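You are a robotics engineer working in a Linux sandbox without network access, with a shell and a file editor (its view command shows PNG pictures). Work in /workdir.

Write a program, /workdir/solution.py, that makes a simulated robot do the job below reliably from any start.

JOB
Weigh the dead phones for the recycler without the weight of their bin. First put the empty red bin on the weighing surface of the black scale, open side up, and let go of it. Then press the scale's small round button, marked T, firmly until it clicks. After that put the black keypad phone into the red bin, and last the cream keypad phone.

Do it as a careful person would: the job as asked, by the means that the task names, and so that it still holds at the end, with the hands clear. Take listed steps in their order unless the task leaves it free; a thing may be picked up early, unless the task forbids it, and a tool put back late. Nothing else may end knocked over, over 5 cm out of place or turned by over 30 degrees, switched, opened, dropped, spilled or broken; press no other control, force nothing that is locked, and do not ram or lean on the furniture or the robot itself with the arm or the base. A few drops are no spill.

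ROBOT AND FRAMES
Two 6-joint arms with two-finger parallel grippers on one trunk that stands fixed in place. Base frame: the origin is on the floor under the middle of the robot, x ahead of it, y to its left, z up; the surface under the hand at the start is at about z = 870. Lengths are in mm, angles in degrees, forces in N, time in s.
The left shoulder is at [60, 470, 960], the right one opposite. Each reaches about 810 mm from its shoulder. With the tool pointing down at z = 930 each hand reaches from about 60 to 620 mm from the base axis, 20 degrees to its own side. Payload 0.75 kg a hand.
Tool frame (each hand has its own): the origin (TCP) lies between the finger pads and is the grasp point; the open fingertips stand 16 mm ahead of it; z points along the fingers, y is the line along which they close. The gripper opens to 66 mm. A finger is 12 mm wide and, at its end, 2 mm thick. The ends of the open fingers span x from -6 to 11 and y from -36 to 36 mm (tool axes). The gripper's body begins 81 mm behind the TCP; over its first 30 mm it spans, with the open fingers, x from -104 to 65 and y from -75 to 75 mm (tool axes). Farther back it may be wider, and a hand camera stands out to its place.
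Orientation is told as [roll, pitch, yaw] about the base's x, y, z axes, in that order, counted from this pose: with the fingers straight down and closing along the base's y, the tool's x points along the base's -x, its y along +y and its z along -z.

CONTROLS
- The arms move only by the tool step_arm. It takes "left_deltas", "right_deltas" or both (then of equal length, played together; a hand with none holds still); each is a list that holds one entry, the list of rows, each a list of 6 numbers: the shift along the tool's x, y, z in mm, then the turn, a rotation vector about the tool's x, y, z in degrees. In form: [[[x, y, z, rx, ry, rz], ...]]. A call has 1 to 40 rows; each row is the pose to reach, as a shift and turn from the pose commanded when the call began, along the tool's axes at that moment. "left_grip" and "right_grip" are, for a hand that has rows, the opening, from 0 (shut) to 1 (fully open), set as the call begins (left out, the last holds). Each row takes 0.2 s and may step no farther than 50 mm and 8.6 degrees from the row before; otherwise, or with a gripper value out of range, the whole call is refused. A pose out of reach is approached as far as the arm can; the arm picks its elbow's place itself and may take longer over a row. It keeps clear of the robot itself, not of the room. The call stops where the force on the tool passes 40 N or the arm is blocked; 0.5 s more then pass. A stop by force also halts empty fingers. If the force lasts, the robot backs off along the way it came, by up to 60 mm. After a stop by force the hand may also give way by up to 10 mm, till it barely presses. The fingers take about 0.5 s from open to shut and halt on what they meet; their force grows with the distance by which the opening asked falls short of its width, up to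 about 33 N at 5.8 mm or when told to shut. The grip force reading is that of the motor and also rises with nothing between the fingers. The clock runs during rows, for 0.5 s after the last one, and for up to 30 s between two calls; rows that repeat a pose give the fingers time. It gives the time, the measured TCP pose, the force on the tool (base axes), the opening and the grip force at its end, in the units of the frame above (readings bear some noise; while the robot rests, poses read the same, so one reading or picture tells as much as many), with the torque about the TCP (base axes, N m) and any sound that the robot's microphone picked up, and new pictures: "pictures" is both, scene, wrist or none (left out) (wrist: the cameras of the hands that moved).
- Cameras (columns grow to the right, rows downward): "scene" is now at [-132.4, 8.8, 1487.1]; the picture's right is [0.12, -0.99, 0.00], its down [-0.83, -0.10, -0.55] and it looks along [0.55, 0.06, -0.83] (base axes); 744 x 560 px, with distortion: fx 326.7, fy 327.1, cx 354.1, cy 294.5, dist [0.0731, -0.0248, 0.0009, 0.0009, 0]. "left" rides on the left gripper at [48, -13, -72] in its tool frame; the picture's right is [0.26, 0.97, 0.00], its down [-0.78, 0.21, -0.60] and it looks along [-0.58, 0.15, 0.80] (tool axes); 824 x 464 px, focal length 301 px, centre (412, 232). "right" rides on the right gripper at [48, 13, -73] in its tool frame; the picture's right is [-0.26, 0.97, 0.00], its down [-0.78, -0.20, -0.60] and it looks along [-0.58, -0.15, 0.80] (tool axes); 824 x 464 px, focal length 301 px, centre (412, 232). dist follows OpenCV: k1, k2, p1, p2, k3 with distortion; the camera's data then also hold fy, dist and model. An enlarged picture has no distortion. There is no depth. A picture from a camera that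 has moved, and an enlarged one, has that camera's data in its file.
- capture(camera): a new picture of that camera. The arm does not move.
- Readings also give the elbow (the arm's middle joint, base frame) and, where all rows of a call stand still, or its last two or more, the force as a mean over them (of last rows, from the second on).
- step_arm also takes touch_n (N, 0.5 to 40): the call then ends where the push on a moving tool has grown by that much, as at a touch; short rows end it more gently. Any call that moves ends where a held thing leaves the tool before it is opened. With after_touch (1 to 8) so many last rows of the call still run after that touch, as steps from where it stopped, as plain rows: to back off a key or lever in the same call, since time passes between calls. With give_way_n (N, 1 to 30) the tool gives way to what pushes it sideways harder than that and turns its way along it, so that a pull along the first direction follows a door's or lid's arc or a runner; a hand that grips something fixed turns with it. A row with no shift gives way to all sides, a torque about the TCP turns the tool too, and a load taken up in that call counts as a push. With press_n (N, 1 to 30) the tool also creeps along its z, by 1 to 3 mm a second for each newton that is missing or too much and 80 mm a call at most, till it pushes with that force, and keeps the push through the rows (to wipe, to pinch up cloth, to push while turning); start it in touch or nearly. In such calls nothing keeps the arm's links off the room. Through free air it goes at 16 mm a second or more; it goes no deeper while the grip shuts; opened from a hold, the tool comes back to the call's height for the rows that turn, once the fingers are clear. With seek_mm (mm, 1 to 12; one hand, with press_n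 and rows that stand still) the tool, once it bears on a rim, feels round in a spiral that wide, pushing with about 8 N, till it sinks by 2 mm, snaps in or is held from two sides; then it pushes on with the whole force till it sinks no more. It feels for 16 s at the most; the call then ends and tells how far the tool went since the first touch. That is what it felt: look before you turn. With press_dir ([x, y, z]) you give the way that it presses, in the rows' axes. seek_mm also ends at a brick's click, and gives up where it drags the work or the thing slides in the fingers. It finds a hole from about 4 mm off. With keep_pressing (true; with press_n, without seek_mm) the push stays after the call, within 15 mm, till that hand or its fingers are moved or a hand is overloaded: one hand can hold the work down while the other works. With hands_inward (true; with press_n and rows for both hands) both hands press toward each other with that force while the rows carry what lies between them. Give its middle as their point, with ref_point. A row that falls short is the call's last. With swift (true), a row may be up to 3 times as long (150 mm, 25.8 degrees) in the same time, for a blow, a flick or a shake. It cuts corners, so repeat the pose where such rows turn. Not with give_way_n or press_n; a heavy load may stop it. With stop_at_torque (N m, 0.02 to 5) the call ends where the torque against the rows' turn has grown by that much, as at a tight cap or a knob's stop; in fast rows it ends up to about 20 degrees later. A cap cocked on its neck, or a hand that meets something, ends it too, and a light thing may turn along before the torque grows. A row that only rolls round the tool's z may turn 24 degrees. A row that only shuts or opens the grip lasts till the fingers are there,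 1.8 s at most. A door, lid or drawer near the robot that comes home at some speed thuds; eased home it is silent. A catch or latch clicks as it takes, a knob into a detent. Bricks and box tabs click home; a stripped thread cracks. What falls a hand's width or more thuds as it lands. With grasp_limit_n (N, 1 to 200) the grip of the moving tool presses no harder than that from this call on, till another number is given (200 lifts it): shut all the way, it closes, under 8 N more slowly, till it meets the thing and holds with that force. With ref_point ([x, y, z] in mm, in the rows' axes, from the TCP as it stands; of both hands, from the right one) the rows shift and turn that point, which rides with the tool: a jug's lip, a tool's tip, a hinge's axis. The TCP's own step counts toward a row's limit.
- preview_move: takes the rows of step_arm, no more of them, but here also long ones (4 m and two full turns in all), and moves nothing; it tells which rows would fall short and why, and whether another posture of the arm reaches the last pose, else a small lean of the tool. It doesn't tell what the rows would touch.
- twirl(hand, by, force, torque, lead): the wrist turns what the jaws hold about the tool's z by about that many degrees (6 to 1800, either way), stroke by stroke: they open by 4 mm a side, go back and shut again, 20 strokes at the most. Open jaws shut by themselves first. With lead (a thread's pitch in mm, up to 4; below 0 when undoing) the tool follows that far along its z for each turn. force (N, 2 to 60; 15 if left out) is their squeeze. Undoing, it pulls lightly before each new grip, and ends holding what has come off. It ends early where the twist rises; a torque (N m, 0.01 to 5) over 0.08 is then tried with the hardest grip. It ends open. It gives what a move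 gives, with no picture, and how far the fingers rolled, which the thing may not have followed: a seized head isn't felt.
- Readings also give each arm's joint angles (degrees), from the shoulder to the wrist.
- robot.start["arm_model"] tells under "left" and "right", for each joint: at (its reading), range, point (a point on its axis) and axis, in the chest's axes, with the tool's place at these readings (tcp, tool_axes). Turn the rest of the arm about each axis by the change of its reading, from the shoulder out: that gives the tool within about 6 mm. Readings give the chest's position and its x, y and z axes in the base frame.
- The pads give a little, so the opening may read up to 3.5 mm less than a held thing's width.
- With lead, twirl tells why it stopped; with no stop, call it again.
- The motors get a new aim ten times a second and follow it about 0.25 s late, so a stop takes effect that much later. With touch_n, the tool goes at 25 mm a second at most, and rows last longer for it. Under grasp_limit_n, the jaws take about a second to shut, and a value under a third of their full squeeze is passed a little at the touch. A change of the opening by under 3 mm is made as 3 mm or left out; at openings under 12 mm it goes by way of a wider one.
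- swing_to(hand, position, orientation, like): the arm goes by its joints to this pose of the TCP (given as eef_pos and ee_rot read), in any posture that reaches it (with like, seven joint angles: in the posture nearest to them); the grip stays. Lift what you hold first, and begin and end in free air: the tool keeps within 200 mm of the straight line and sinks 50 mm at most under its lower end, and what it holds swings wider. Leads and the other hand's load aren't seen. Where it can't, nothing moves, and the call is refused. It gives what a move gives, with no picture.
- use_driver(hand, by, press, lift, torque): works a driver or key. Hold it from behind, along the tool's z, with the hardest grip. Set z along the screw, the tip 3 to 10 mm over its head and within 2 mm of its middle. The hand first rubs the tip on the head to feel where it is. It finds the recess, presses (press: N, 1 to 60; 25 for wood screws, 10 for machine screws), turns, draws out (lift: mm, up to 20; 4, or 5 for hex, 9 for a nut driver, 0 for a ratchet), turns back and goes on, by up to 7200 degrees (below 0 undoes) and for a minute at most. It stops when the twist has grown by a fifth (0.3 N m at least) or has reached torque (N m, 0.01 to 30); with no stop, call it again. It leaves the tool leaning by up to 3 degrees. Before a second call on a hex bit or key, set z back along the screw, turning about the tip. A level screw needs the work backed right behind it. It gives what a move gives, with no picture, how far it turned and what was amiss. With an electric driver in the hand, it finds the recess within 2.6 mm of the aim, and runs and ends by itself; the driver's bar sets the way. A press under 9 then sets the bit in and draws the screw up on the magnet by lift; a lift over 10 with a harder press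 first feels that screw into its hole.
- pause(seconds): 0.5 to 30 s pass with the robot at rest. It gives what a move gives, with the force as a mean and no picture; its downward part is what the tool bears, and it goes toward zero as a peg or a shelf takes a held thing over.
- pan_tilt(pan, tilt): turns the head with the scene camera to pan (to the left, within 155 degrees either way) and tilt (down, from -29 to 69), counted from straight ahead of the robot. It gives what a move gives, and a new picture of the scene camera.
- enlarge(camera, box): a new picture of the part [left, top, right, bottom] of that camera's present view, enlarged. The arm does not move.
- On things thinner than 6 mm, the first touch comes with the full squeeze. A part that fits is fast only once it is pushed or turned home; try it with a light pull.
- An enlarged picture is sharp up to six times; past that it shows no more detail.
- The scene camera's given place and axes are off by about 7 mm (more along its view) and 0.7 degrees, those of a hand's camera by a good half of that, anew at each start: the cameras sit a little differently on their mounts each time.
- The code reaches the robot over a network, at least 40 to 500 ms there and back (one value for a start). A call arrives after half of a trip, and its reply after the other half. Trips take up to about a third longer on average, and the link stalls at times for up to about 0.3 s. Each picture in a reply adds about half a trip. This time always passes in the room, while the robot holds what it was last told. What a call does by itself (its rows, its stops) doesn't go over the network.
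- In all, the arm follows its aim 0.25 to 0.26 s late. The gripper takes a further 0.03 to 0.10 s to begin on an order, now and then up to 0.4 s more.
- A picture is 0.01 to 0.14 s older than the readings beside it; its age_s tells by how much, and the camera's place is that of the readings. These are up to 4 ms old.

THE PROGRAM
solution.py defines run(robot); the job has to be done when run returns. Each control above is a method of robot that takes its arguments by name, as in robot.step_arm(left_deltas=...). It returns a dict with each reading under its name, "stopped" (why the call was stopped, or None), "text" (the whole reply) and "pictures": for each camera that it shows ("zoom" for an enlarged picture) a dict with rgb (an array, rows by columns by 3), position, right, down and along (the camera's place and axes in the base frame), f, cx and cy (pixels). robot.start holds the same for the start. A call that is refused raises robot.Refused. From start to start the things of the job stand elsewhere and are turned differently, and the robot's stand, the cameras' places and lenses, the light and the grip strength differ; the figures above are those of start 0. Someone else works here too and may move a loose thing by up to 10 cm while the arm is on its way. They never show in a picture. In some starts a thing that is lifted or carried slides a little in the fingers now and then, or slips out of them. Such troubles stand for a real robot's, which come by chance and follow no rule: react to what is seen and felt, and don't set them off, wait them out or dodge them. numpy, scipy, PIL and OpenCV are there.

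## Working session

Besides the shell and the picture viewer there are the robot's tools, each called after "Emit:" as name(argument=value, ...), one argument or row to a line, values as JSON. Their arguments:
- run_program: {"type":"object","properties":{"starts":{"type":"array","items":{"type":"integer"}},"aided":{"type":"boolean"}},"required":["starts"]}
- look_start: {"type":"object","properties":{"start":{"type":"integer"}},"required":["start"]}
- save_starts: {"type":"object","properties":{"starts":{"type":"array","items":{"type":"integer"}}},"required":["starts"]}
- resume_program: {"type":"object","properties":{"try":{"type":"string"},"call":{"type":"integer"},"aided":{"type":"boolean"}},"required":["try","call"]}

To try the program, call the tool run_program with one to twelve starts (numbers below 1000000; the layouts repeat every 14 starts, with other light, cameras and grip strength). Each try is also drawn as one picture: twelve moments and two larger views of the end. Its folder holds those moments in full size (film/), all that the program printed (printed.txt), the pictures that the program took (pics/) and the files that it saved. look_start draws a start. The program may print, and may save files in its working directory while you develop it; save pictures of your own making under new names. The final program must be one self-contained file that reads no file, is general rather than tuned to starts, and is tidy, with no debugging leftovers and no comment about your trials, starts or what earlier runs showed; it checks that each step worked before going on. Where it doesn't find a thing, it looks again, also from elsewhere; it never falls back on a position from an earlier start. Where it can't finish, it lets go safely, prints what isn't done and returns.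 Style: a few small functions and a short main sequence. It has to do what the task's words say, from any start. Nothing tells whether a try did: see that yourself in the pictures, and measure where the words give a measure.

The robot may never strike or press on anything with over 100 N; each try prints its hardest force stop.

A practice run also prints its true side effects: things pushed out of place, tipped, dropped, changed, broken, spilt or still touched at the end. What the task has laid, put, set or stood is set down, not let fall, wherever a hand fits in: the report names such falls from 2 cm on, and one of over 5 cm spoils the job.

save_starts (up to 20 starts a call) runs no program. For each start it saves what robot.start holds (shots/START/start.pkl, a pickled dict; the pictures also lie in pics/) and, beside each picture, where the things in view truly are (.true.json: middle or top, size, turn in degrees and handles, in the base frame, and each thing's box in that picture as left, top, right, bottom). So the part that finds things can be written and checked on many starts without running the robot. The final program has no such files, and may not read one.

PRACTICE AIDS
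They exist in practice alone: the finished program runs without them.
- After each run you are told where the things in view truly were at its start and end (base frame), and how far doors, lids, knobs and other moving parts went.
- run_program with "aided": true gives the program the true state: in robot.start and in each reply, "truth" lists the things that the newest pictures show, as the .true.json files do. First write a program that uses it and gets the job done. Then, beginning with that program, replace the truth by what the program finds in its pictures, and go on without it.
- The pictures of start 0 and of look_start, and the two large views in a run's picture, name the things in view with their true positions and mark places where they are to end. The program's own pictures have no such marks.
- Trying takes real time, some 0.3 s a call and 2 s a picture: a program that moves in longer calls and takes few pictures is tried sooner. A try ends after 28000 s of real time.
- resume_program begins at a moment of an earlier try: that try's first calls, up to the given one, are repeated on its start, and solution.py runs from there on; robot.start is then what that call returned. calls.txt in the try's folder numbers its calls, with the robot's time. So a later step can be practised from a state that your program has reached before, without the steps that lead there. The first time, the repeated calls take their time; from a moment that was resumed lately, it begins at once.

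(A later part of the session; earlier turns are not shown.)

View /workdir/v/m0.jpg

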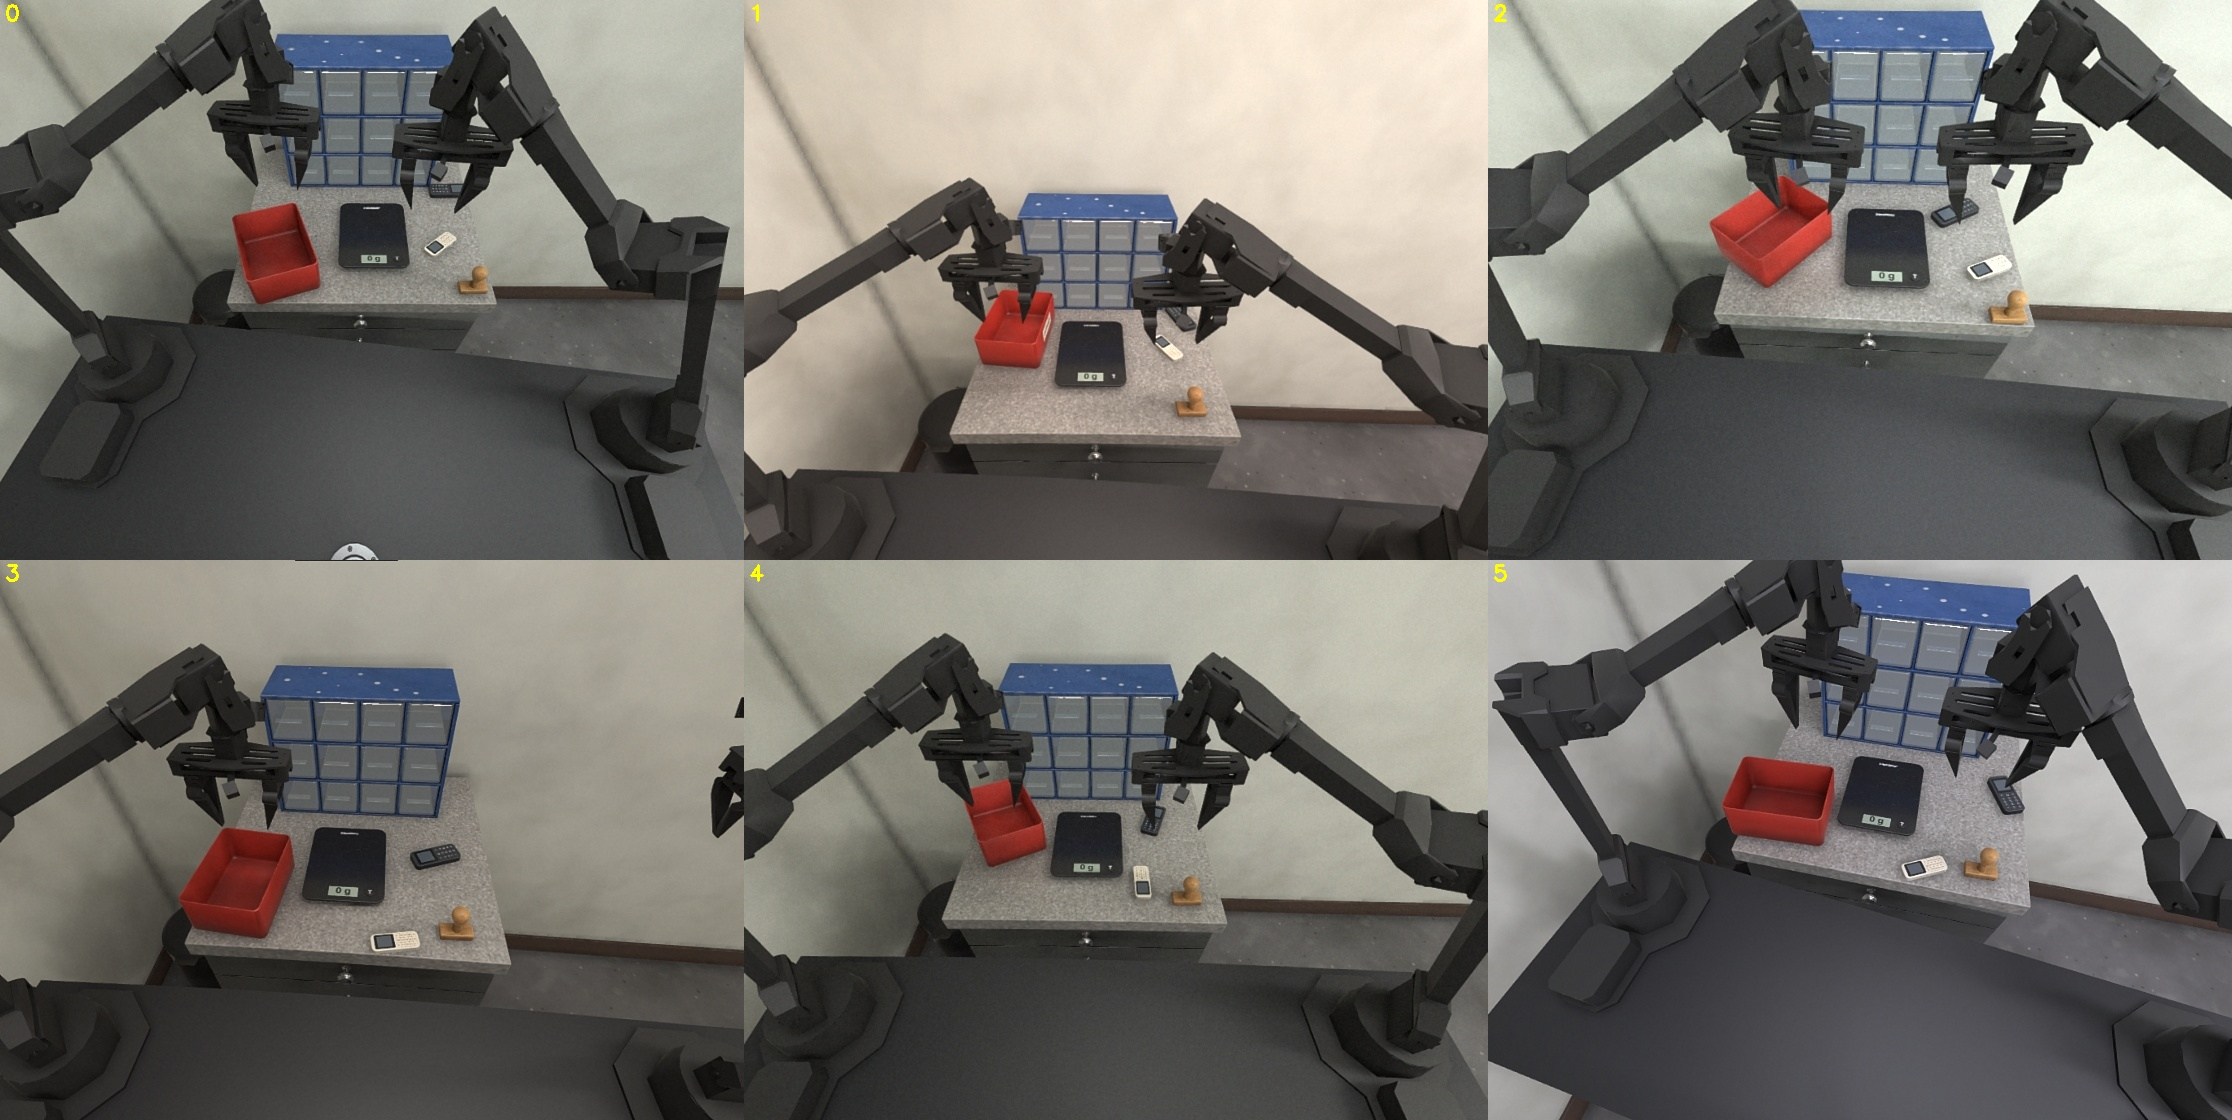

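View /workdir/v/m1.jpg

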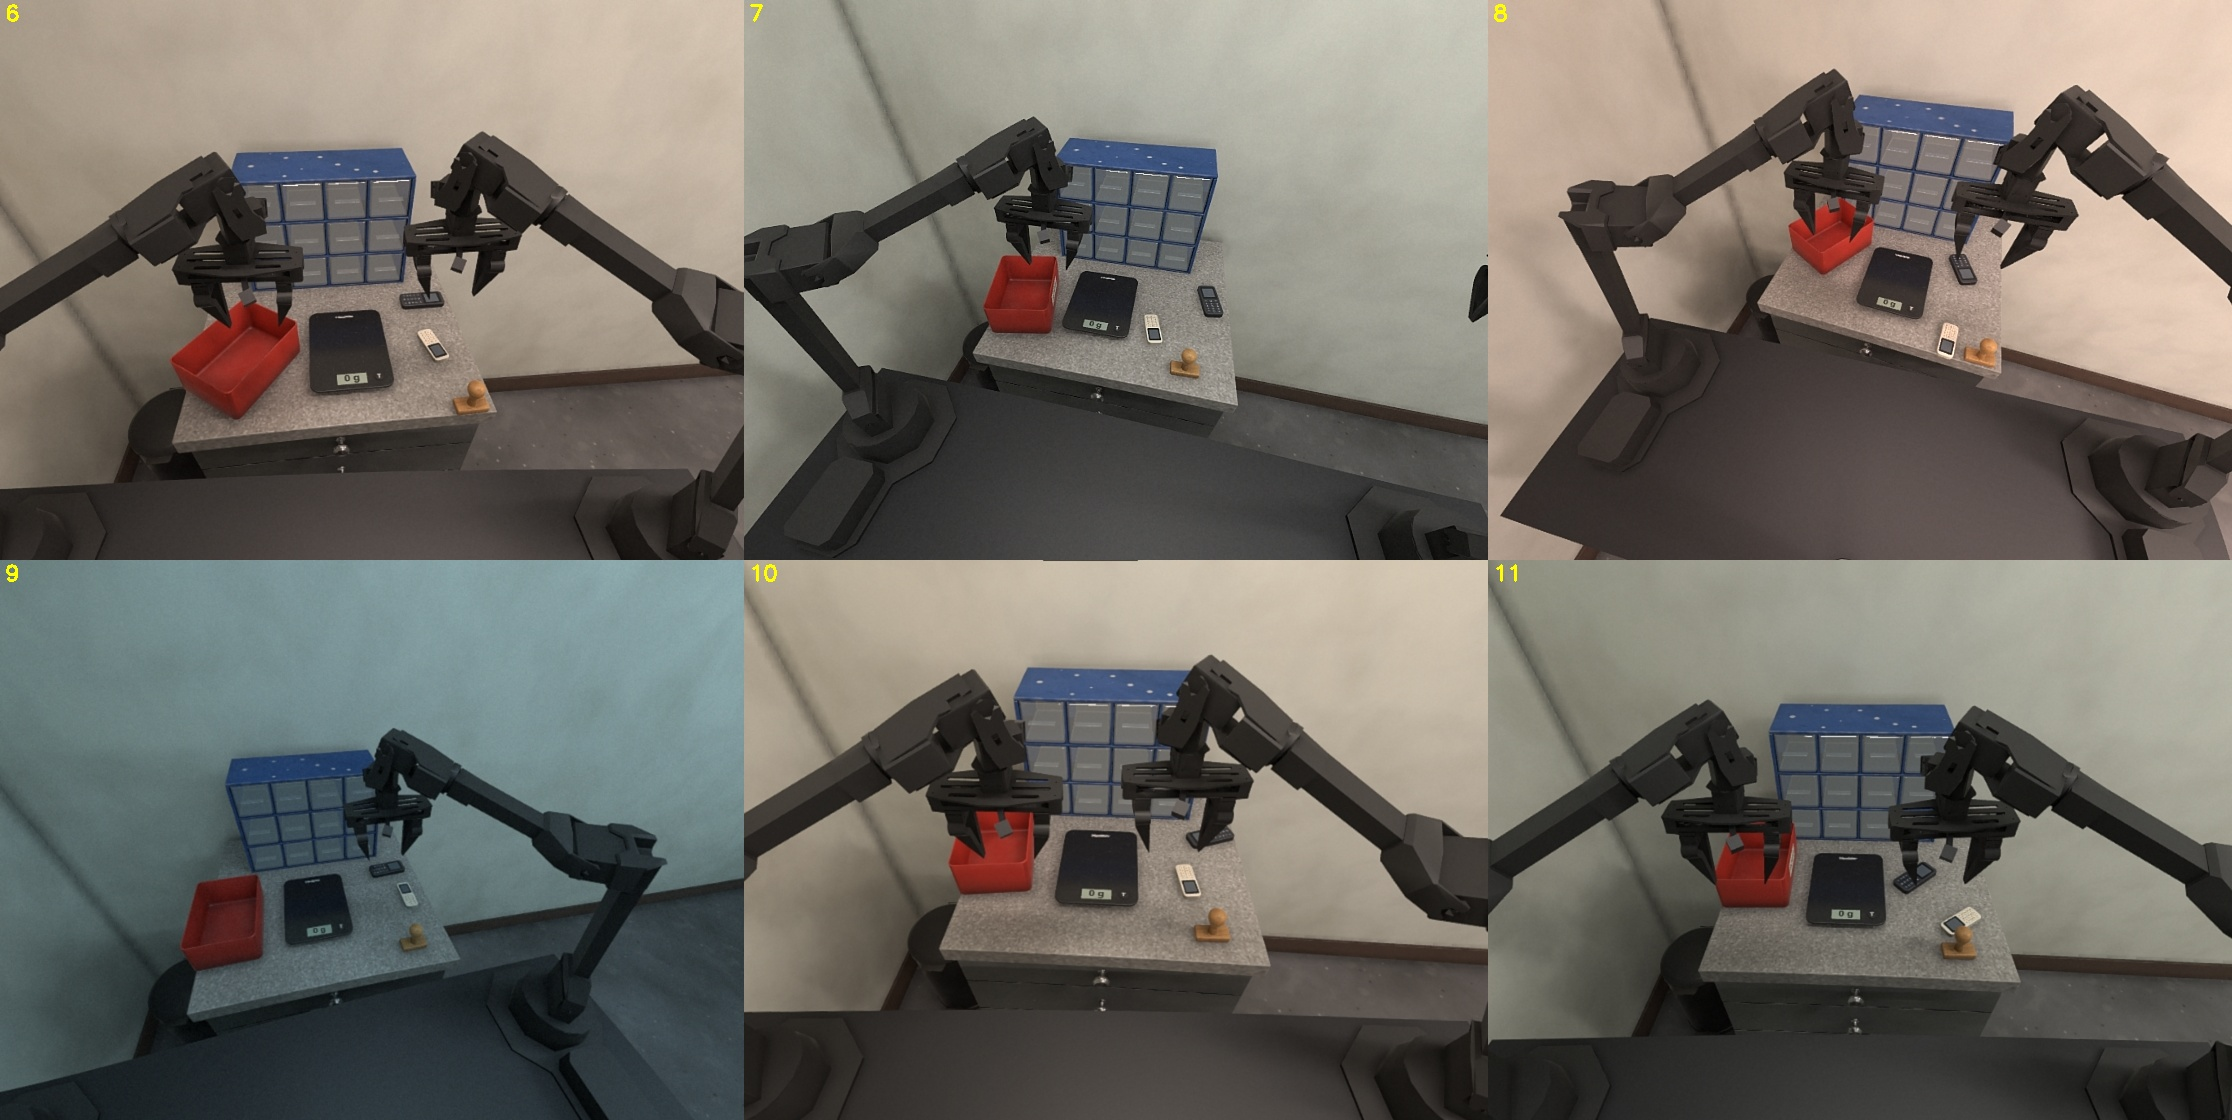

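View /workdir/v/m2.jpg

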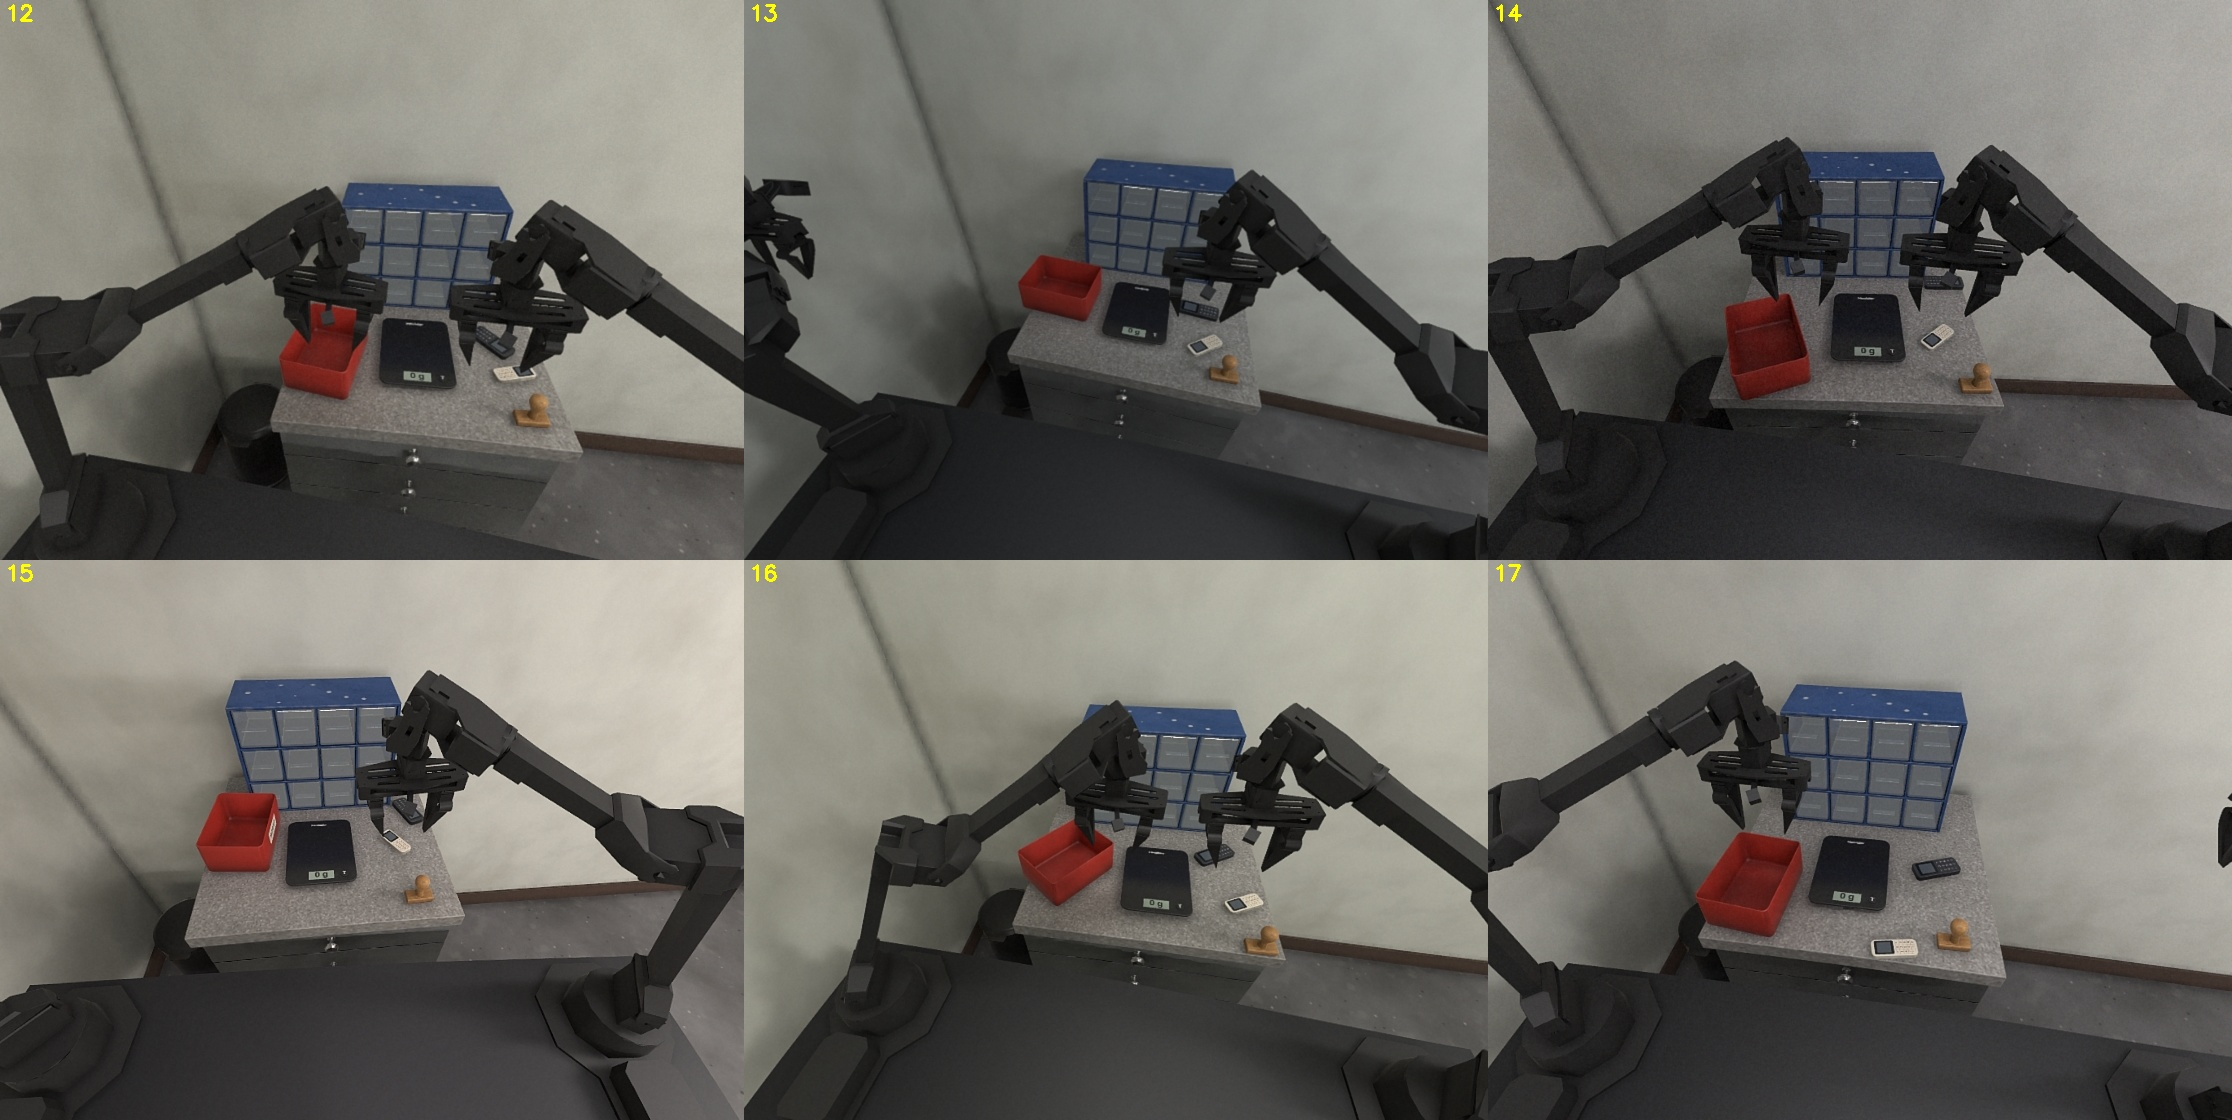

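```bash
cd /workdir; python3 -c "
import json,pickle
for i in range(20):
    T={}
    for c in ['scene','left','right']:
        for t in json.load(open(f'shots/{i}/pics/000_{c}.true.json'))['things']:
            T.setdefault(t['name'],t)
    s=pickle.load(open(f'shots/{i}/start.pkl','rb'))
    print(i,s['left_eef_pos'],s['right_eef_pos'],s['head pan, tilt'],s['pictures']['scene']['position'])
    for n,t in T.items():
        if 'drawer' in n and 'top left' not in n: continue
        print('   ',n,t.get('centre',t.get('top')),t.get('size'),t.get('yaw'))
"
```

```text
0 [303.6, 182.3, 1146.0] [283.4, -65.9, 1145.2] [6.7, 56.4] [-132.4    8.8 1487.1]
    scrap bin [340.0, 244.0, 915.0] [200.0, 150.0, 90.0] -154.0
    parts scale pan [473.0, 34.0, 888.0] [146.0, 140.0] -83.0
    parts scale tare button [376.0, -33.0, 889.0] None None
    black keypad phone [653.0, -164.0, 877.0] [47.0, 108.0, 14.0] -173.0
    cream keypad phone [446.0, -137.0, 876.0] [36.0, 90.0, 12.0] 48.0
    rubber stamp [322.0, -205.0, 909.0] [62.0, 32.0, 78.0] 99.0
    parts scale [455.0, 32.0, 879.0] [170.0, 220.0, 18.0] -83.0
    top left parts cabinet drawer [704.0, 238.0, 1104.0] None None
1 [301.0, 188.0, 1146.7] [269.1, -109.7, 1145.4] [3.3, 37.4] [-113.9    5.3 1515.3]
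    scrap bin [509.0, 243.0, 915.0] [200.0, 150.0, 90.0] 177.0
    parts scale pan [482.0, 49.0, 888.0] [146.0, 140.0] -87.0
    parts scale tare button [381.0, -10.0, 889.0] None None
    black keypad phone [617.0, -202.0, 877.0] [47.0, 108.0, 14.0] 114.0
    cream keypad phone [493.0, -150.0, 876.0] [36.0, 90.0, 12.0] -54.0
    rubber stamp [314.0, -179.0, 909.0] [62.0, 32.0, 78.0] 95.0
    parts scale [464.0, 48.0, 879.0] [170.0, 220.0, 18.0] -87.0
    top left parts cabinet drawer [713.0, 192.0, 1104.0] None None
2 [271.0, 105.1, 1145.0] [259.5, -129.8, 1146.5] [5.1, 53.4] [-128.7    7.  1491.2]
    scrap bin [432.0, 202.0, 915.0] [200.0, 150.0, 90.0] -36.0
    parts scale pan [456.0, -31.0, 888.0] [146.0, 140.0] -88.0
    parts scale tare button [354.0, -90.0, 889.0] None None
    black keypad phone [559.0, -184.0, 877.0] [47.0, 108.0, 14.0] 34.0
    cream keypad phone [401.0, -240.0, 876.0] [36.0, 90.0, 12.0] 29.0
    rubber stamp [287.0, -258.0, 909.0] [62.0, 32.0, 78.0] 94.0
    parts scale [438.0, -31.0, 879.0] [170.0, 220.0, 18.0] -88.0
3 [292.9, 200.0, 1146.1] [300.3, -470.4, 1157.6] [4.6, 45.4] [-120.    7. 1502.]
    scrap bin [365.0, 271.0, 915.0] [200.0, 150.0, 90.0] -6.0
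    parts scale pan [475.0, 71.0, 888.0] [146.0, 140.0] -90.0
    parts scale tare button [371.0, 17.0, 889.0] None None
    black keypad phone [494.0, -125.0, 877.0] [47.0, 108.0, 14.0] 21.0
    cream keypad phone [267.0, -34.0, 876.0] [36.0, 90.0, 12.0] 10.0
    parts scale [457.0, 71.0, 879.0] [170.0, 220.0, 18.0] -90.0
    rubber stamp [296.0, -148.0, 909.0] [62.0, 32.0, 78.0] 92.0
    top left parts cabinet drawer [713.0, 203.0, 1104.0] None None
4 [307.7, 177.0, 1147.2] [268.3, -111.0, 1145.8] [0.6, 48.5] [-1.2330e+02  9.0000e-01  1.4981e+03]
    scrap bin [502.0, 250.0, 915.0] [200.0, 150.0, 90.0] -153.0
    parts scale pan [479.0, 38.0, 888.0] [146.0, 140.0] -89.0
    parts scale tare button [375.0, -18.0, 889.0] None None
    black keypad phone [554.0, -133.0, 877.0] [47.0, 108.0, 14.0] -108.0
    cream keypad phone [346.0, -90.0, 876.0] [36.0, 90.0, 12.0] 91.0
    rubber stamp [303.0, -183.0, 909.0] [62.0, 32.0, 78.0] 93.0
    parts scale [461.0, 38.0, 879.0] [170.0, 220.0, 18.0] -89.0
    top left parts cabinet drawer [714.0, 187.0, 1104.0] None None
5 [301.2, 187.2, 1146.2] [283.0, -64.3, 1144.8] [17.0, 56.2] [-126.5   24.6 1474.5]
    scrap bin [327.0, 296.0, 915.0] [200.0, 150.0, 90.0] -82.0
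    parts scale pan [463.0, 105.0, 888.0] [146.0, 140.0] -85.0
    parts scale tare button [364.0, 41.0, 889.0] None None
    black keypad phone [532.0, -162.0, 877.0] [47.0, 108.0, 14.0] -64.0
    cream keypad phone [280.0, -24.0, 876.0] [36.0, 90.0, 12.0] 33.0
    rubber stamp [306.0, -130.0, 909.0] [62.0, 32.0, 78.0] 97.0
    parts scale [445.0, 104.0, 879.0] [170.0, 220.0, 18.0] -85.0
    top left parts cabinet drawer [687.0, 257.0, 1104.0] None None
6 [262.1, 125.6, 1146.6] [312.2, -166.6, 1146.4] [-1.3, 41.1] [-116.6   -2.1 1509.4]
    scrap bin [382.0, 206.0, 915.0] [200.0, 150.0, 90.0] -32.0
    parts scale pan [439.0, -11.0, 888.0] [146.0, 140.0] -86.0
    parts scale tare button [340.0, -73.0, 889.0] None None
    black keypad phone [576.0, -200.0, 877.0] [47.0, 108.0, 14.0] -175.0
    cream keypad phone [429.0, -200.0, 876.0] [36.0, 90.0, 12.0] 108.0
    rubber stamp [278.0, -243.0, 909.0] [62.0, 32.0, 78.0] 96.0
    parts scale [421.0, -12.0, 879.0] [170.0, 220.0, 18.0] -86.0
7 [294.5, 197.6, 1146.4] [300.7, -470.4, 1157.9] [12.8, 45.1] [-122.2   19.4 1503.1]
    scrap bin [412.0, 328.0, 915.0] [200.0, 150.0, 90.0] -169.0
    parts scale pan [474.0, 133.0, 888.0] [146.0, 140.0] -90.0
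    parts scale tare button [371.0, 77.0, 889.0] None None
    black keypad phone [531.0, -149.0, 877.0] [47.0, 108.0, 14.0] -79.0
    cream keypad phone [398.0, -9.0, 876.0] [36.0, 90.0, 12.0] 104.0
    parts scale [456.0, 133.0, 879.0] [170.0, 220.0, 18.0] -90.0
    rubber stamp [298.0, -89.0, 909.0] [62.0, 32.0, 78.0] 92.0
    top left parts cabinet drawer [710.0, 249.0, 1104.0] None None
8 [265.2, 118.4, 1145.6] [263.2, -122.7, 1146.1] [13.4, 51.9] [-128.9   18.5 1493.2]
    scrap bin [509.0, 198.0, 915.0] [200.0, 150.0, 90.0] -35.0
    parts scale pan [425.0, -8.0, 888.0] [146.0, 140.0] -95.0
    parts scale tare button [317.0, -53.0, 889.0] None None
    black keypad phone [494.0, -181.0, 877.0] [47.0, 108.0, 14.0] 108.0
    cream keypad phone [256.0, -144.0, 876.0] [36.0, 90.0, 12.0] 80.0
    rubber stamp [228.0, -211.0, 909.0] [62.0, 32.0, 78.0] 87.0
    parts scale [407.0, -7.0, 879.0] [170.0, 220.0, 18.0] -95.0
    top left parts cabinet drawer [714.0, 141.0, 1104.0] None None
9 [299.7, 470.5, 1157.3] [304.0, -182.7, 1146.6] [-13.2, 39.8] [-118.   -20.8 1511.3]
    scrap bin [404.0, 170.0, 915.0] [200.0, 150.0, 90.0] -1.0
    parts scale pan [440.0, -45.0, 888.0] [146.0, 140.0] -92.0
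    parts scale tare button [334.0, -96.0, 889.0] None None
    black keypad phone [523.0, -281.0, 877.0] [47.0, 108.0, 14.0] -177.0
    cream keypad phone [407.0, -303.0, 876.0] [36.0, 90.0, 12.0] -92.0
    rubber stamp [254.0, -258.0, 909.0] [62.0, 32.0, 78.0] 90.0
    parts scale [422.0, -44.0, 879.0] [170.0, 220.0, 18.0] -92.0
10 [259.8, 130.0, 1146.6] [275.8, -91.7, 1145.4] [0.7, 44.6] [-1.1950e+02  1.1000e+00  1.5039e+03]
    scrap bin [502.0, 227.0, 915.0] [200.0, 150.0, 90.0] 4.0
    parts scale pan [494.0, 5.0, 888.0] [146.0, 140.0] -93.0
    parts scale tare button [387.0, -45.0, 889.0] None None
    black keypad phone [578.0, -256.0, 877.0] [47.0, 108.0, 14.0] 19.0
    cream keypad phone [437.0, -182.0, 876.0] [36.0, 90.0, 12.0] 96.0
    rubber stamp [306.0, -206.0, 909.0] [62.0, 32.0, 78.0] 89.0
    parts scale [476.0, 6.0, 879.0] [170.0, 220.0, 18.0] -93.0
11 [257.6, 132.8, 1146.8] [259.1, -130.7, 1145.7] [0.4, 41.6] [-1.1700e+02  7.0000e-01  1.5085e+03]
    scrap bin [530.0, 199.0, 915.0] [200.0, 150.0, 90.0] 180.0
    parts scale pan [503.0, -4.0, 888.0] [146.0, 140.0] -92.0
    parts scale tare button [397.0, -55.0, 889.0] None None
    black keypad phone [520.0, -164.0, 877.0] [47.0, 108.0, 14.0] -141.0
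    cream keypad phone [390.0, -240.0, 876.0] [36.0, 90.0, 12.0] 33.0
    rubber stamp [317.0, -217.0, 909.0] [62.0, 32.0, 78.0] 90.0
    parts scale [485.0, -3.0, 879.0] [170.0, 220.0, 18.0] -92.0
12 [261.7, 126.4, 1146.6] [268.4, -111.8, 1146.1] [11.0, 36.1] [-114.7   17.9 1517.3]
    scrap bin [460.0, 193.0, 915.0] [200.0, 150.0, 90.0] -5.0
    parts scale pan [541.0, -7.0, 888.0] [146.0, 140.0] -85.0
    parts scale tare button [443.0, -71.0, 889.0] None None
    black keypad phone [595.0, -193.0, 877.0] [47.0, 108.0, 14.0] 135.0
    cream keypad phone [499.0, -230.0, 876.0] [36.0, 90.0, 12.0] -159.0
    rubber stamp [383.0, -242.0, 909.0] [62.0, 32.0, 78.0] 97.0
    parts scale [523.0, -9.0, 879.0] [170.0, 220.0, 18.0] -85.0
13 [244.2, 666.9, 1141.2] [278.2, -83.5, 1145.8] [11.4, 42.6] [-119.6   17.6 1506.9]
    scrap bin [536.0, 254.0, 915.0] [200.0, 150.0, 90.0] -97.0
    parts scale pan [534.0, 26.0, 888.0] [146.0, 140.0] -92.0
    parts scale tare button [428.0, -25.0, 889.0] None None
    black keypad phone [557.0, -141.0, 877.0] [47.0, 108.0, 14.0] -10.0
    cream keypad phone [431.0, -151.0, 876.0] [36.0, 90.0, 12.0] 36.0
    rubber stamp [348.0, -187.0, 909.0] [62.0, 32.0, 78.0] 90.0
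    parts scale [516.0, 27.0, 879.0] [170.0, 220.0, 18.0] -92.0
14 [262.8, 123.8, 1145.7] [276.4, -89.9, 1145.8] [8.9, 42.0] [-118.5   14.  1507.9]
    scrap bin [340.0, 244.0, 915.0] [200.0, 150.0, 90.0] -154.0
    parts scale pan [473.0, 34.0, 888.0] [146.0, 140.0] -83.0
    parts scale tare button [376.0, -33.0, 889.0] None None
    black keypad phone [653.0, -164.0, 877.0] [47.0, 108.0, 14.0] -173.0
    cream keypad phone [446.0, -137.0, 876.0] [36.0, 90.0, 12.0] 48.0
    rubber stamp [322.0, -205.0, 909.0] [62.0, 32.0, 78.0] 99.0
    parts scale [455.0, 32.0, 879.0] [170.0, 220.0, 18.0] -83.0
15 [246.8, 663.8, 1141.2] [267.6, -112.8, 1145.9] [-3.5, 47.4] [-122.3   -5.2 1499.6]
    scrap bin [509.0, 243.0, 915.0] [200.0, 150.0, 90.0] 177.0
    parts scale pan [482.0, 49.0, 888.0] [146.0, 140.0] -87.0
    parts scale tare button [381.0, -10.0, 889.0] None None
    black keypad phone [617.0, -202.0, 877.0] [47.0, 108.0, 14.0] 114.0
    cream keypad phone [493.0, -150.0, 876.0] [36.0, 90.0, 12.0] -54.0
    rubber stamp [314.0, -179.0, 909.0] [62.0, 32.0, 78.0] 95.0
    parts scale [464.0, 48.0, 879.0] [170.0, 220.0, 18.0] -87.0
16 [281.4, 73.8, 1144.8] [261.9, -124.8, 1146.0] [10.6, 45.2] [-121.5   16.  1503. ]
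    scrap bin [432.0, 202.0, 915.0] [200.0, 150.0, 90.0] -36.0
    parts scale pan [456.0, -31.0, 888.0] [146.0, 140.0] -88.0
    parts scale tare button [354.0, -90.0, 889.0] None None
    black keypad phone [559.0, -185.0, 877.0] [47.0, 108.0, 14.0] 34.0
    cream keypad phone [401.0, -240.0, 876.0] [36.0, 90.0, 12.0] 29.0
    rubber stamp [287.0, -258.0, 909.0] [62.0, 32.0, 78.0] 94.0
    parts scale [438.0, -31.0, 879.0] [170.0, 220.0, 18.0] -88.0
17 [297.4, 194.1, 1146.2] [300.2, -470.4, 1157.6] [7.6, 44.3] [-120.1   11.6 1504.3]
    scrap bin [365.0, 271.0, 915.0] [200.0, 150.0, 90.0] -6.0
    parts scale pan [475.0, 71.0, 888.0] [146.0, 140.0] -90.0
    parts scale tare button [371.0, 17.0, 889.0] None None
    black keypad phone [494.0, -125.0, 877.0] [47.0, 108.0, 14.0] 21.0
    cream keypad phone [267.0, -34.0, 876.0] [36.0, 90.0, 12.0] 10.0
    parts scale [457.0, 71.0, 879.0] [170.0, 220.0, 18.0] -90.0
    rubber stamp [296.0, -148.0, 909.0] [62.0, 32.0, 78.0] 92.0
    top left parts cabinet drawer [713.0, 203.0, 1104.0] None None
18 [307.9, 176.4, 1146.9] [279.7, -78.7, 1145.6] [7.8, 46.3] [-121.9   11.7 1501.3]
    scrap bin [502.0, 250.0, 915.0] [200.0, 150.0, 90.0] -153.0
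    parts scale pan [479.0, 38.0, 888.0] [146.0, 140.0] -89.0
    parts scale tare button [375.0, -18.0, 889.0] None None
    black keypad phone [554.0, -133.0, 877.0] [47.0, 108.0, 14.0] -108.0
    cream keypad phone [346.0, -90.0, 876.0] [36.0, 90.0, 12.0] 91.0
    rubber stamp [303.0, -183.0, 909.0] [62.0, 32.0, 78.0] 93.0
    parts scale [461.0, 38.0, 879.0] [170.0, 220.0, 18.0] -89.0
    top left parts cabinet drawer [714.0, 187.0, 1104.0] None None
19 [289.8, 204.0, 1146.5] [300.5, -470.5, 1157.4] [20.8, 51.5] [-131.6   28.7 1493.7]
    scrap bin [327.0, 296.0, 915.0] [200.0, 150.0, 90.0] -82.0
    parts scale pan [463.0, 105.0, 888.0] [146.0, 140.0] -85.0
    parts scale tare button [364.0, 41.0, 889.0] None None
    black keypad phone [532.0, -162.0, 877.0] [47.0, 108.0, 14.0] -64.0
    cream keypad phone [280.0, -24.0, 876.0] [36.0, 90.0, 12.0] 33.0
    parts scale [445.0, 104.0, 879.0] [170.0, 220.0, 18.0] -85.0
    top left parts cabinet drawer [687.0, 257.0, 1104.0] None None
    rubber stamp [306.0, -130.0, 909.0] [62.0, 32.0, 78.0] 97.0
```

```bash
cd /workdir; cat > devlib.py <<'E'
import pickle, time
import numpy as np, cv2
from scipy.spatial.transform import Rotation as Rot
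R0=np.diag([-1.,1,-1])
LOG=[]
class D:
    def __init__(s,robot):
        s.r=robot; s.last=robot.start; s.n=0; s.log('start',{},robot.start)
    def log(s,name,kw,r):
        LOG.append((name,kw,r)); 
    def call(s,name,**kw):
        r=getattr(s.r,name)(**kw); s.n+=1
        if 'left_eef_pos' in r or 'right_eef_pos' in r: s.last={**s.last,**r}
        s.log(name,kw,r); return r
    def save(s): pickle.dump(LOG,open('log.pkl','wb'))
    def pose(s,h):
        return np.array(s.last[h+'_eef_pos'],float), Rot.from_euler('xyz',s.last[h+'_ee_rot'],degrees=True).as_matrix()@R0
    def rows(s,h,p,R,step=30,turn=7):
        p0,Ra=s.pose(h); d=Ra.T@(np.array(p,float)-p0); w=np.degrees(Rot.from_matrix(Ra.T@R).as_rotvec())
        n=int(max(1,np.ceil(np.linalg.norm(d)/step),np.ceil(np.linalg.norm(w)/turn)))
        return [[float(v) for v in np.r_[d,w]*(k+1)/n] for k in range(n)]
    def go(s,h,p,R,step=30,grip=None,**kw):
        a={h+'_deltas':[s.rows(h,p,R,step)]}
        if grip is not None: a[h+'_grip']=grip
        r=s.call('step_arm',**a,**kw)
        q,Q=s.pose(h)
        print(s.n,h,'t',r['time_s'],'aim',np.round(p,1),'err',np.round(q-p,1),'rerr',np.round(np.degrees(Rot.from_matrix(Q@R.T).as_rotvec()),1),'F',r[h+'_wrist_force'],'open',r[h+'_opening'],r[h+'_finger_force'],r['stopped'])
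        return r
def ori(yaw,lean=0,roll=0):
    return Rot.from_euler('ZYX',[yaw,-lean,roll],degrees=True).as_matrix()@R0
E
cat > e1.py <<'E'
def run(robot):
    d=D(robot)
    d.go('left',[280,420,1100],ori(0)); d.go('right',[280,-420,1100],ori(0))
    r=d.call('pan_tilt',pan=2,tilt=47); print(r['text'])
    r=d.call('enlarge',camera='scene',box=[200,170,520,410]); print(r['text'], r['pictures']['zoom']['rgb'].shape)
    r=d.call('enlarge',camera='scene',box=[300,240,424,333])
    for p,R in [([380,-30,1050],ori(0)),([380,-30,1000],ori(0)),([380,-30,950],ori(0)),([400,0,950],ori(0,15)),([400,0,950],ori(40,15)),([400,0,950],ori(40,30)),([376,-33,930],ori(20,20))]:
        d.go('right',p,R); r=d.go('right',p,R,pictures='wrist')
    print(r['text'])
    r=d.go('right',p,R,grip=0,pictures='both');print(r['text'])
    r=d.call('enlarge',camera='right',box=[262,0,562,232])
    r=d.call('enlarge',camera='scene',box=[300,180,500,330])
    d.go('right',[376,-33,980],R,grip=1)
    for p,R in [([446,-137,980],ori(-42)),([446,-137,930],ori(-42)),([600,-180,980],ori(30,25))]:
        d.go('right',p,R); r=d.go('right',p,R,pictures='wrist')
    d.go('right',[280,-420,1100],ori(0))
    for p,R in [([380,100,1050],ori(0)),([380,60,1020],ori(-40,15)),([330,170,1020],ori(26))]:
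        d.go('left',p,R); r=d.go('left',p,R,pictures='wrist')
    r=d.call('preview_move',left_deltas=[[[-400,0,0,0,0,0]]]); print(r)
    d.save()
E
cat devlib.py e1.py > solution.py
```

```text
(no output)
```

Emit:
run_program(
  starts=[0],
  aided=true,
)

```text
start 0: the program ran to its end; ended at 50 s after 37 calls; force stops 0; side effects: none; picture: runs/002_start0/film.png
truly, at the start (base frame, mm): scrap bin middle [340.0, 244.0, 915.0], turned -154.0 degrees; parts scale pan top [473.0, 34.0, 888.0], turned -83.0 degrees; parts scale tare button middle [376.0, -33.0, 889.0], slid to -0.0 (shut 0.0, open 2.0); black keypad phone middle [653.0, -164.0, 877.0], turned -173.0 degrees; cream keypad phone middle [446.0, -137.0, 876.0], turned 48.0 degrees; rubber stamp middle [322.0, -205.0, 909.0], turned 99.0 degrees; parts scale middle [455.0, 32.0, 879.0], turned -83.0 degrees; top left parts cabinet drawer middle [704.0, 238.0, 1104.0], slid to 0.0 (shut 0.0, open 125.0); top second parts cabinet drawer middle [716.0, 142.0, 1104.0], slid to 0.0 (shut 0.0, open 125.0); middle left parts cabinet drawer middle [704.0, 238.0, 1007.0], slid to 0.0 (shut 0.0, open 125.0); middle second parts cabinet drawer middle [716.0, 142.0, 1007.0], slid to 0.0 (shut 0.0, open 125.0); top third parts cabinet drawer middle [727.0, 46.0, 1104.0], slid to 0.0 (shut 0.0, open 125.0)
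truly, at the end (base frame, mm): scrap bin middle [340.0, 244.0, 915.0], turned -154.0 degrees; parts scale pan top [473.0, 34.0, 888.0], turned -83.0 degrees; parts scale tare button middle [376.0, -33.0, 889.0], slid to -0.0 (shut 0.0, open 2.0); black keypad phone middle [653.0, -164.0, 877.0], turned -173.0 degrees; cream keypad phone middle [446.0, -137.0, 876.0], turned 48.0 degrees; parts scale middle [455.0, 32.0, 879.0], turned -83.0 degrees; rubber stamp middle [322.0, -205.0, 909.0], turned 99.0 degrees; top stock chest drawer middle [477.0, 65.0, 744.0], slid to 0.0 (shut 0.0, open 445.0); middle left parts cabinet drawer middle [704.0, 238.0, 1007.0], slid to 0.0 (shut 0.0, open 125.0); top left parts cabinet drawer middle [704.0, 238.0, 1104.0], slid to 0.0 (shut 0.0, open 125.0); middle second parts cabinet drawer middle [716.0, 142.0, 1007.0], slid to 0.0 (shut 0.0, open 125.0); top second parts cabinet drawer middle [716.0, 142.0, 1104.0], slid to 0.0 (shut 0.0, open 125.0); bottom left parts cabinet drawer middle [704.0, 238.0, 910.0], slid to 0.0 (shut 0.0, open 125.0); bottom second parts cabinet drawer middle [716.0, 142.0, 910.0], slid to 0.0 (shut 0.0, open 125.0); middle third parts cabinet drawer middle [727.0, 46.0, 1007.0], slid to 0.0 (shut 0.0, open 125.0); top third parts cabinet drawer middle [727.0, 46.0, 1104.0], slid to 0.0 (shut 0.0, open 125.0)
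truly, parts that move: parts scale tare button slides from 0 (shut) to 2 (open) mm: -0 at the start, -0 to -0 on the way, -0 at the end; top left parts cabinet drawer slides from 0 (shut) to 125 (open) mm: 0 at the start, 0 to 0 on the way, 0 at the end; top second parts cabinet drawer slides from 0 (shut) to 125 (open) mm: 0 at the start, 0 to 0 on the way, 0 at the end; middle left parts cabinet drawer slides from 0 (shut) to 125 (open) mm: 0 at the start, 0 to 0 on the way, 0 at the end; middle second parts cabinet drawer slides from 0 (shut) to 125 (open) mm: 0 at the start, 0 to 0 on the way, 0 at the end; top third parts cabinet drawer slides from 0 (shut) to 125 (open) mm: 0 at the start, 0 to 0 on the way, 0 at the end; top stock chest drawer slides from 0 (shut) to 445 (open) mm: 0 at the start, 0 to 0 on the way, 0 at the end; top right parts cabinet drawer slides from 0 (shut) to 125 (open) mm: 0 at the start, 0 to 0 on the way, 0 at the end
.0, -1.0], 'now': -0.0, 'shut_open': [0.0, 2.0]}, {'name': 'black keypad phone', 'centre': [653.0, -164.0, 877.0], 'size': [47.0, 108.0, 14.0], 'yaw': -173.0, 'tilt': 0, 'foot_top_z': [870.0, 884.0]}, {'name': 'cream keypad phone', 'centre': [446.0, -137.0, 876.0], 'size': [36.0, 90.0, 12.0], 'yaw': 48.0, 'tilt': 0, 'foot_top_z': [870.0, 882.0]}, {'name': 'parts scale', 'centre': [455.0, 32.0, 879.0], 'size': [170.0, 220.0, 18.0], 'yaw': -83.0, 'tilt': 0, 'foot_top_z': [870.0, 888.0]}, {'name': 'rubber stamp', 'centre': [322.0, -205.0, 909.0], 'size': [62.0, 32.0, 78.0], 'yaw': 99.0, 'tilt': 0, 'foot_top_z': [870.0, 948.0], 'handles': [[322.0, -205.0, 931.0]]}, {'name': 'top stock chest drawer', 'centre': [477.0, 65.0, 744.0], 'handles': [[260.0, 39.0, 761.0]], 'moves': 'slides', 'axis': [-0.99, -0.12, 0.0], 'now': 0.0, 'shut_open':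 [0.0, 445.0]}, {'name': 'middle left parts cabinet drawer', 'centre': [704.0, 238.0, 1007.0], 'handles': [[622.0, 228.0, 1024.0]], 'moves': 'slides', 'axis': [-0.99, -0.12, 0.0], 'now': 0.0, 'shut_open': [0.0, 125.0]}, {'name': 'top left parts cabinet drawer', 'centre': [704.0, 238.0, 1104.0], 'handles': [[622.0, 228.0, 1121.0]], 'moves': 'slides', 'axis': [-0.99, -0.12, 0.0], 'now': 0.0, 'shut_open': [0.0, 125.0]}, {'name': 'middle second parts cabinet drawer', 'centre': [716.0, 142.0, 1007.0], 'handles': [[633.0, 132.0, 1024.0]], 'moves': 'slides', 'axis': [-0.99, -0.12, 0.0], 'now': 0.0, 'shut_open': [0.0, 125.0]}, {'name': 'top second parts cabinet drawer', 'centre': [716.0, 142.0, 1104.0], 'handles': [[633.0, 132.0, 1121.0]], 'moves': 'slides', 'axis': [-0.99, -0.12, 0.0], 'now': 0.0, 'shut_open': [0.0, 125.0]}, {'name': 'bottom left parts cabinet drawer', 'centre': [704.0, 238.0, 910.0], 'handles': [[622.0, 228.0, 926.0]], 'moves': 'slides', 'axis': [-0.99, -0.12, 0.0], 'now': 0.0, 'shut_open': [0.0, 125.0]}, {'name': 'bottom second parts cabinet drawer', 'centre': [716.0, 142.0, 910.0], 'handles': [[633.0, 132.0, 926.0]], 'moves': 'slides', 'axis': [-0.99, -0.12, 0.0], 'now': 0.0, 'shut_open': [0.0, 125.0]}, {'name': 'middle third parts cabinet drawer', 'centre': [727.0, 46.0, 1007.0], 'handles': [[644.0, 36.0, 1024.0]], 'moves': 'slides', 'axis': [-0.99, -0.12, 0.0], 'now': 0.0, 'shut_open': [0.0, 125.0]}, {'name': 'top third parts cabinet drawer', 'centre': [727.0, 46.0, 1104.0], 'handles': [[644.0, 36.0, 1121.0]], 'moves': 'slides', 'axis': [-0.99, -0.12, 0.0], 'now': 0.0, 'shut_open': [0.0, 125.0]}], 'pictures': {}}
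```

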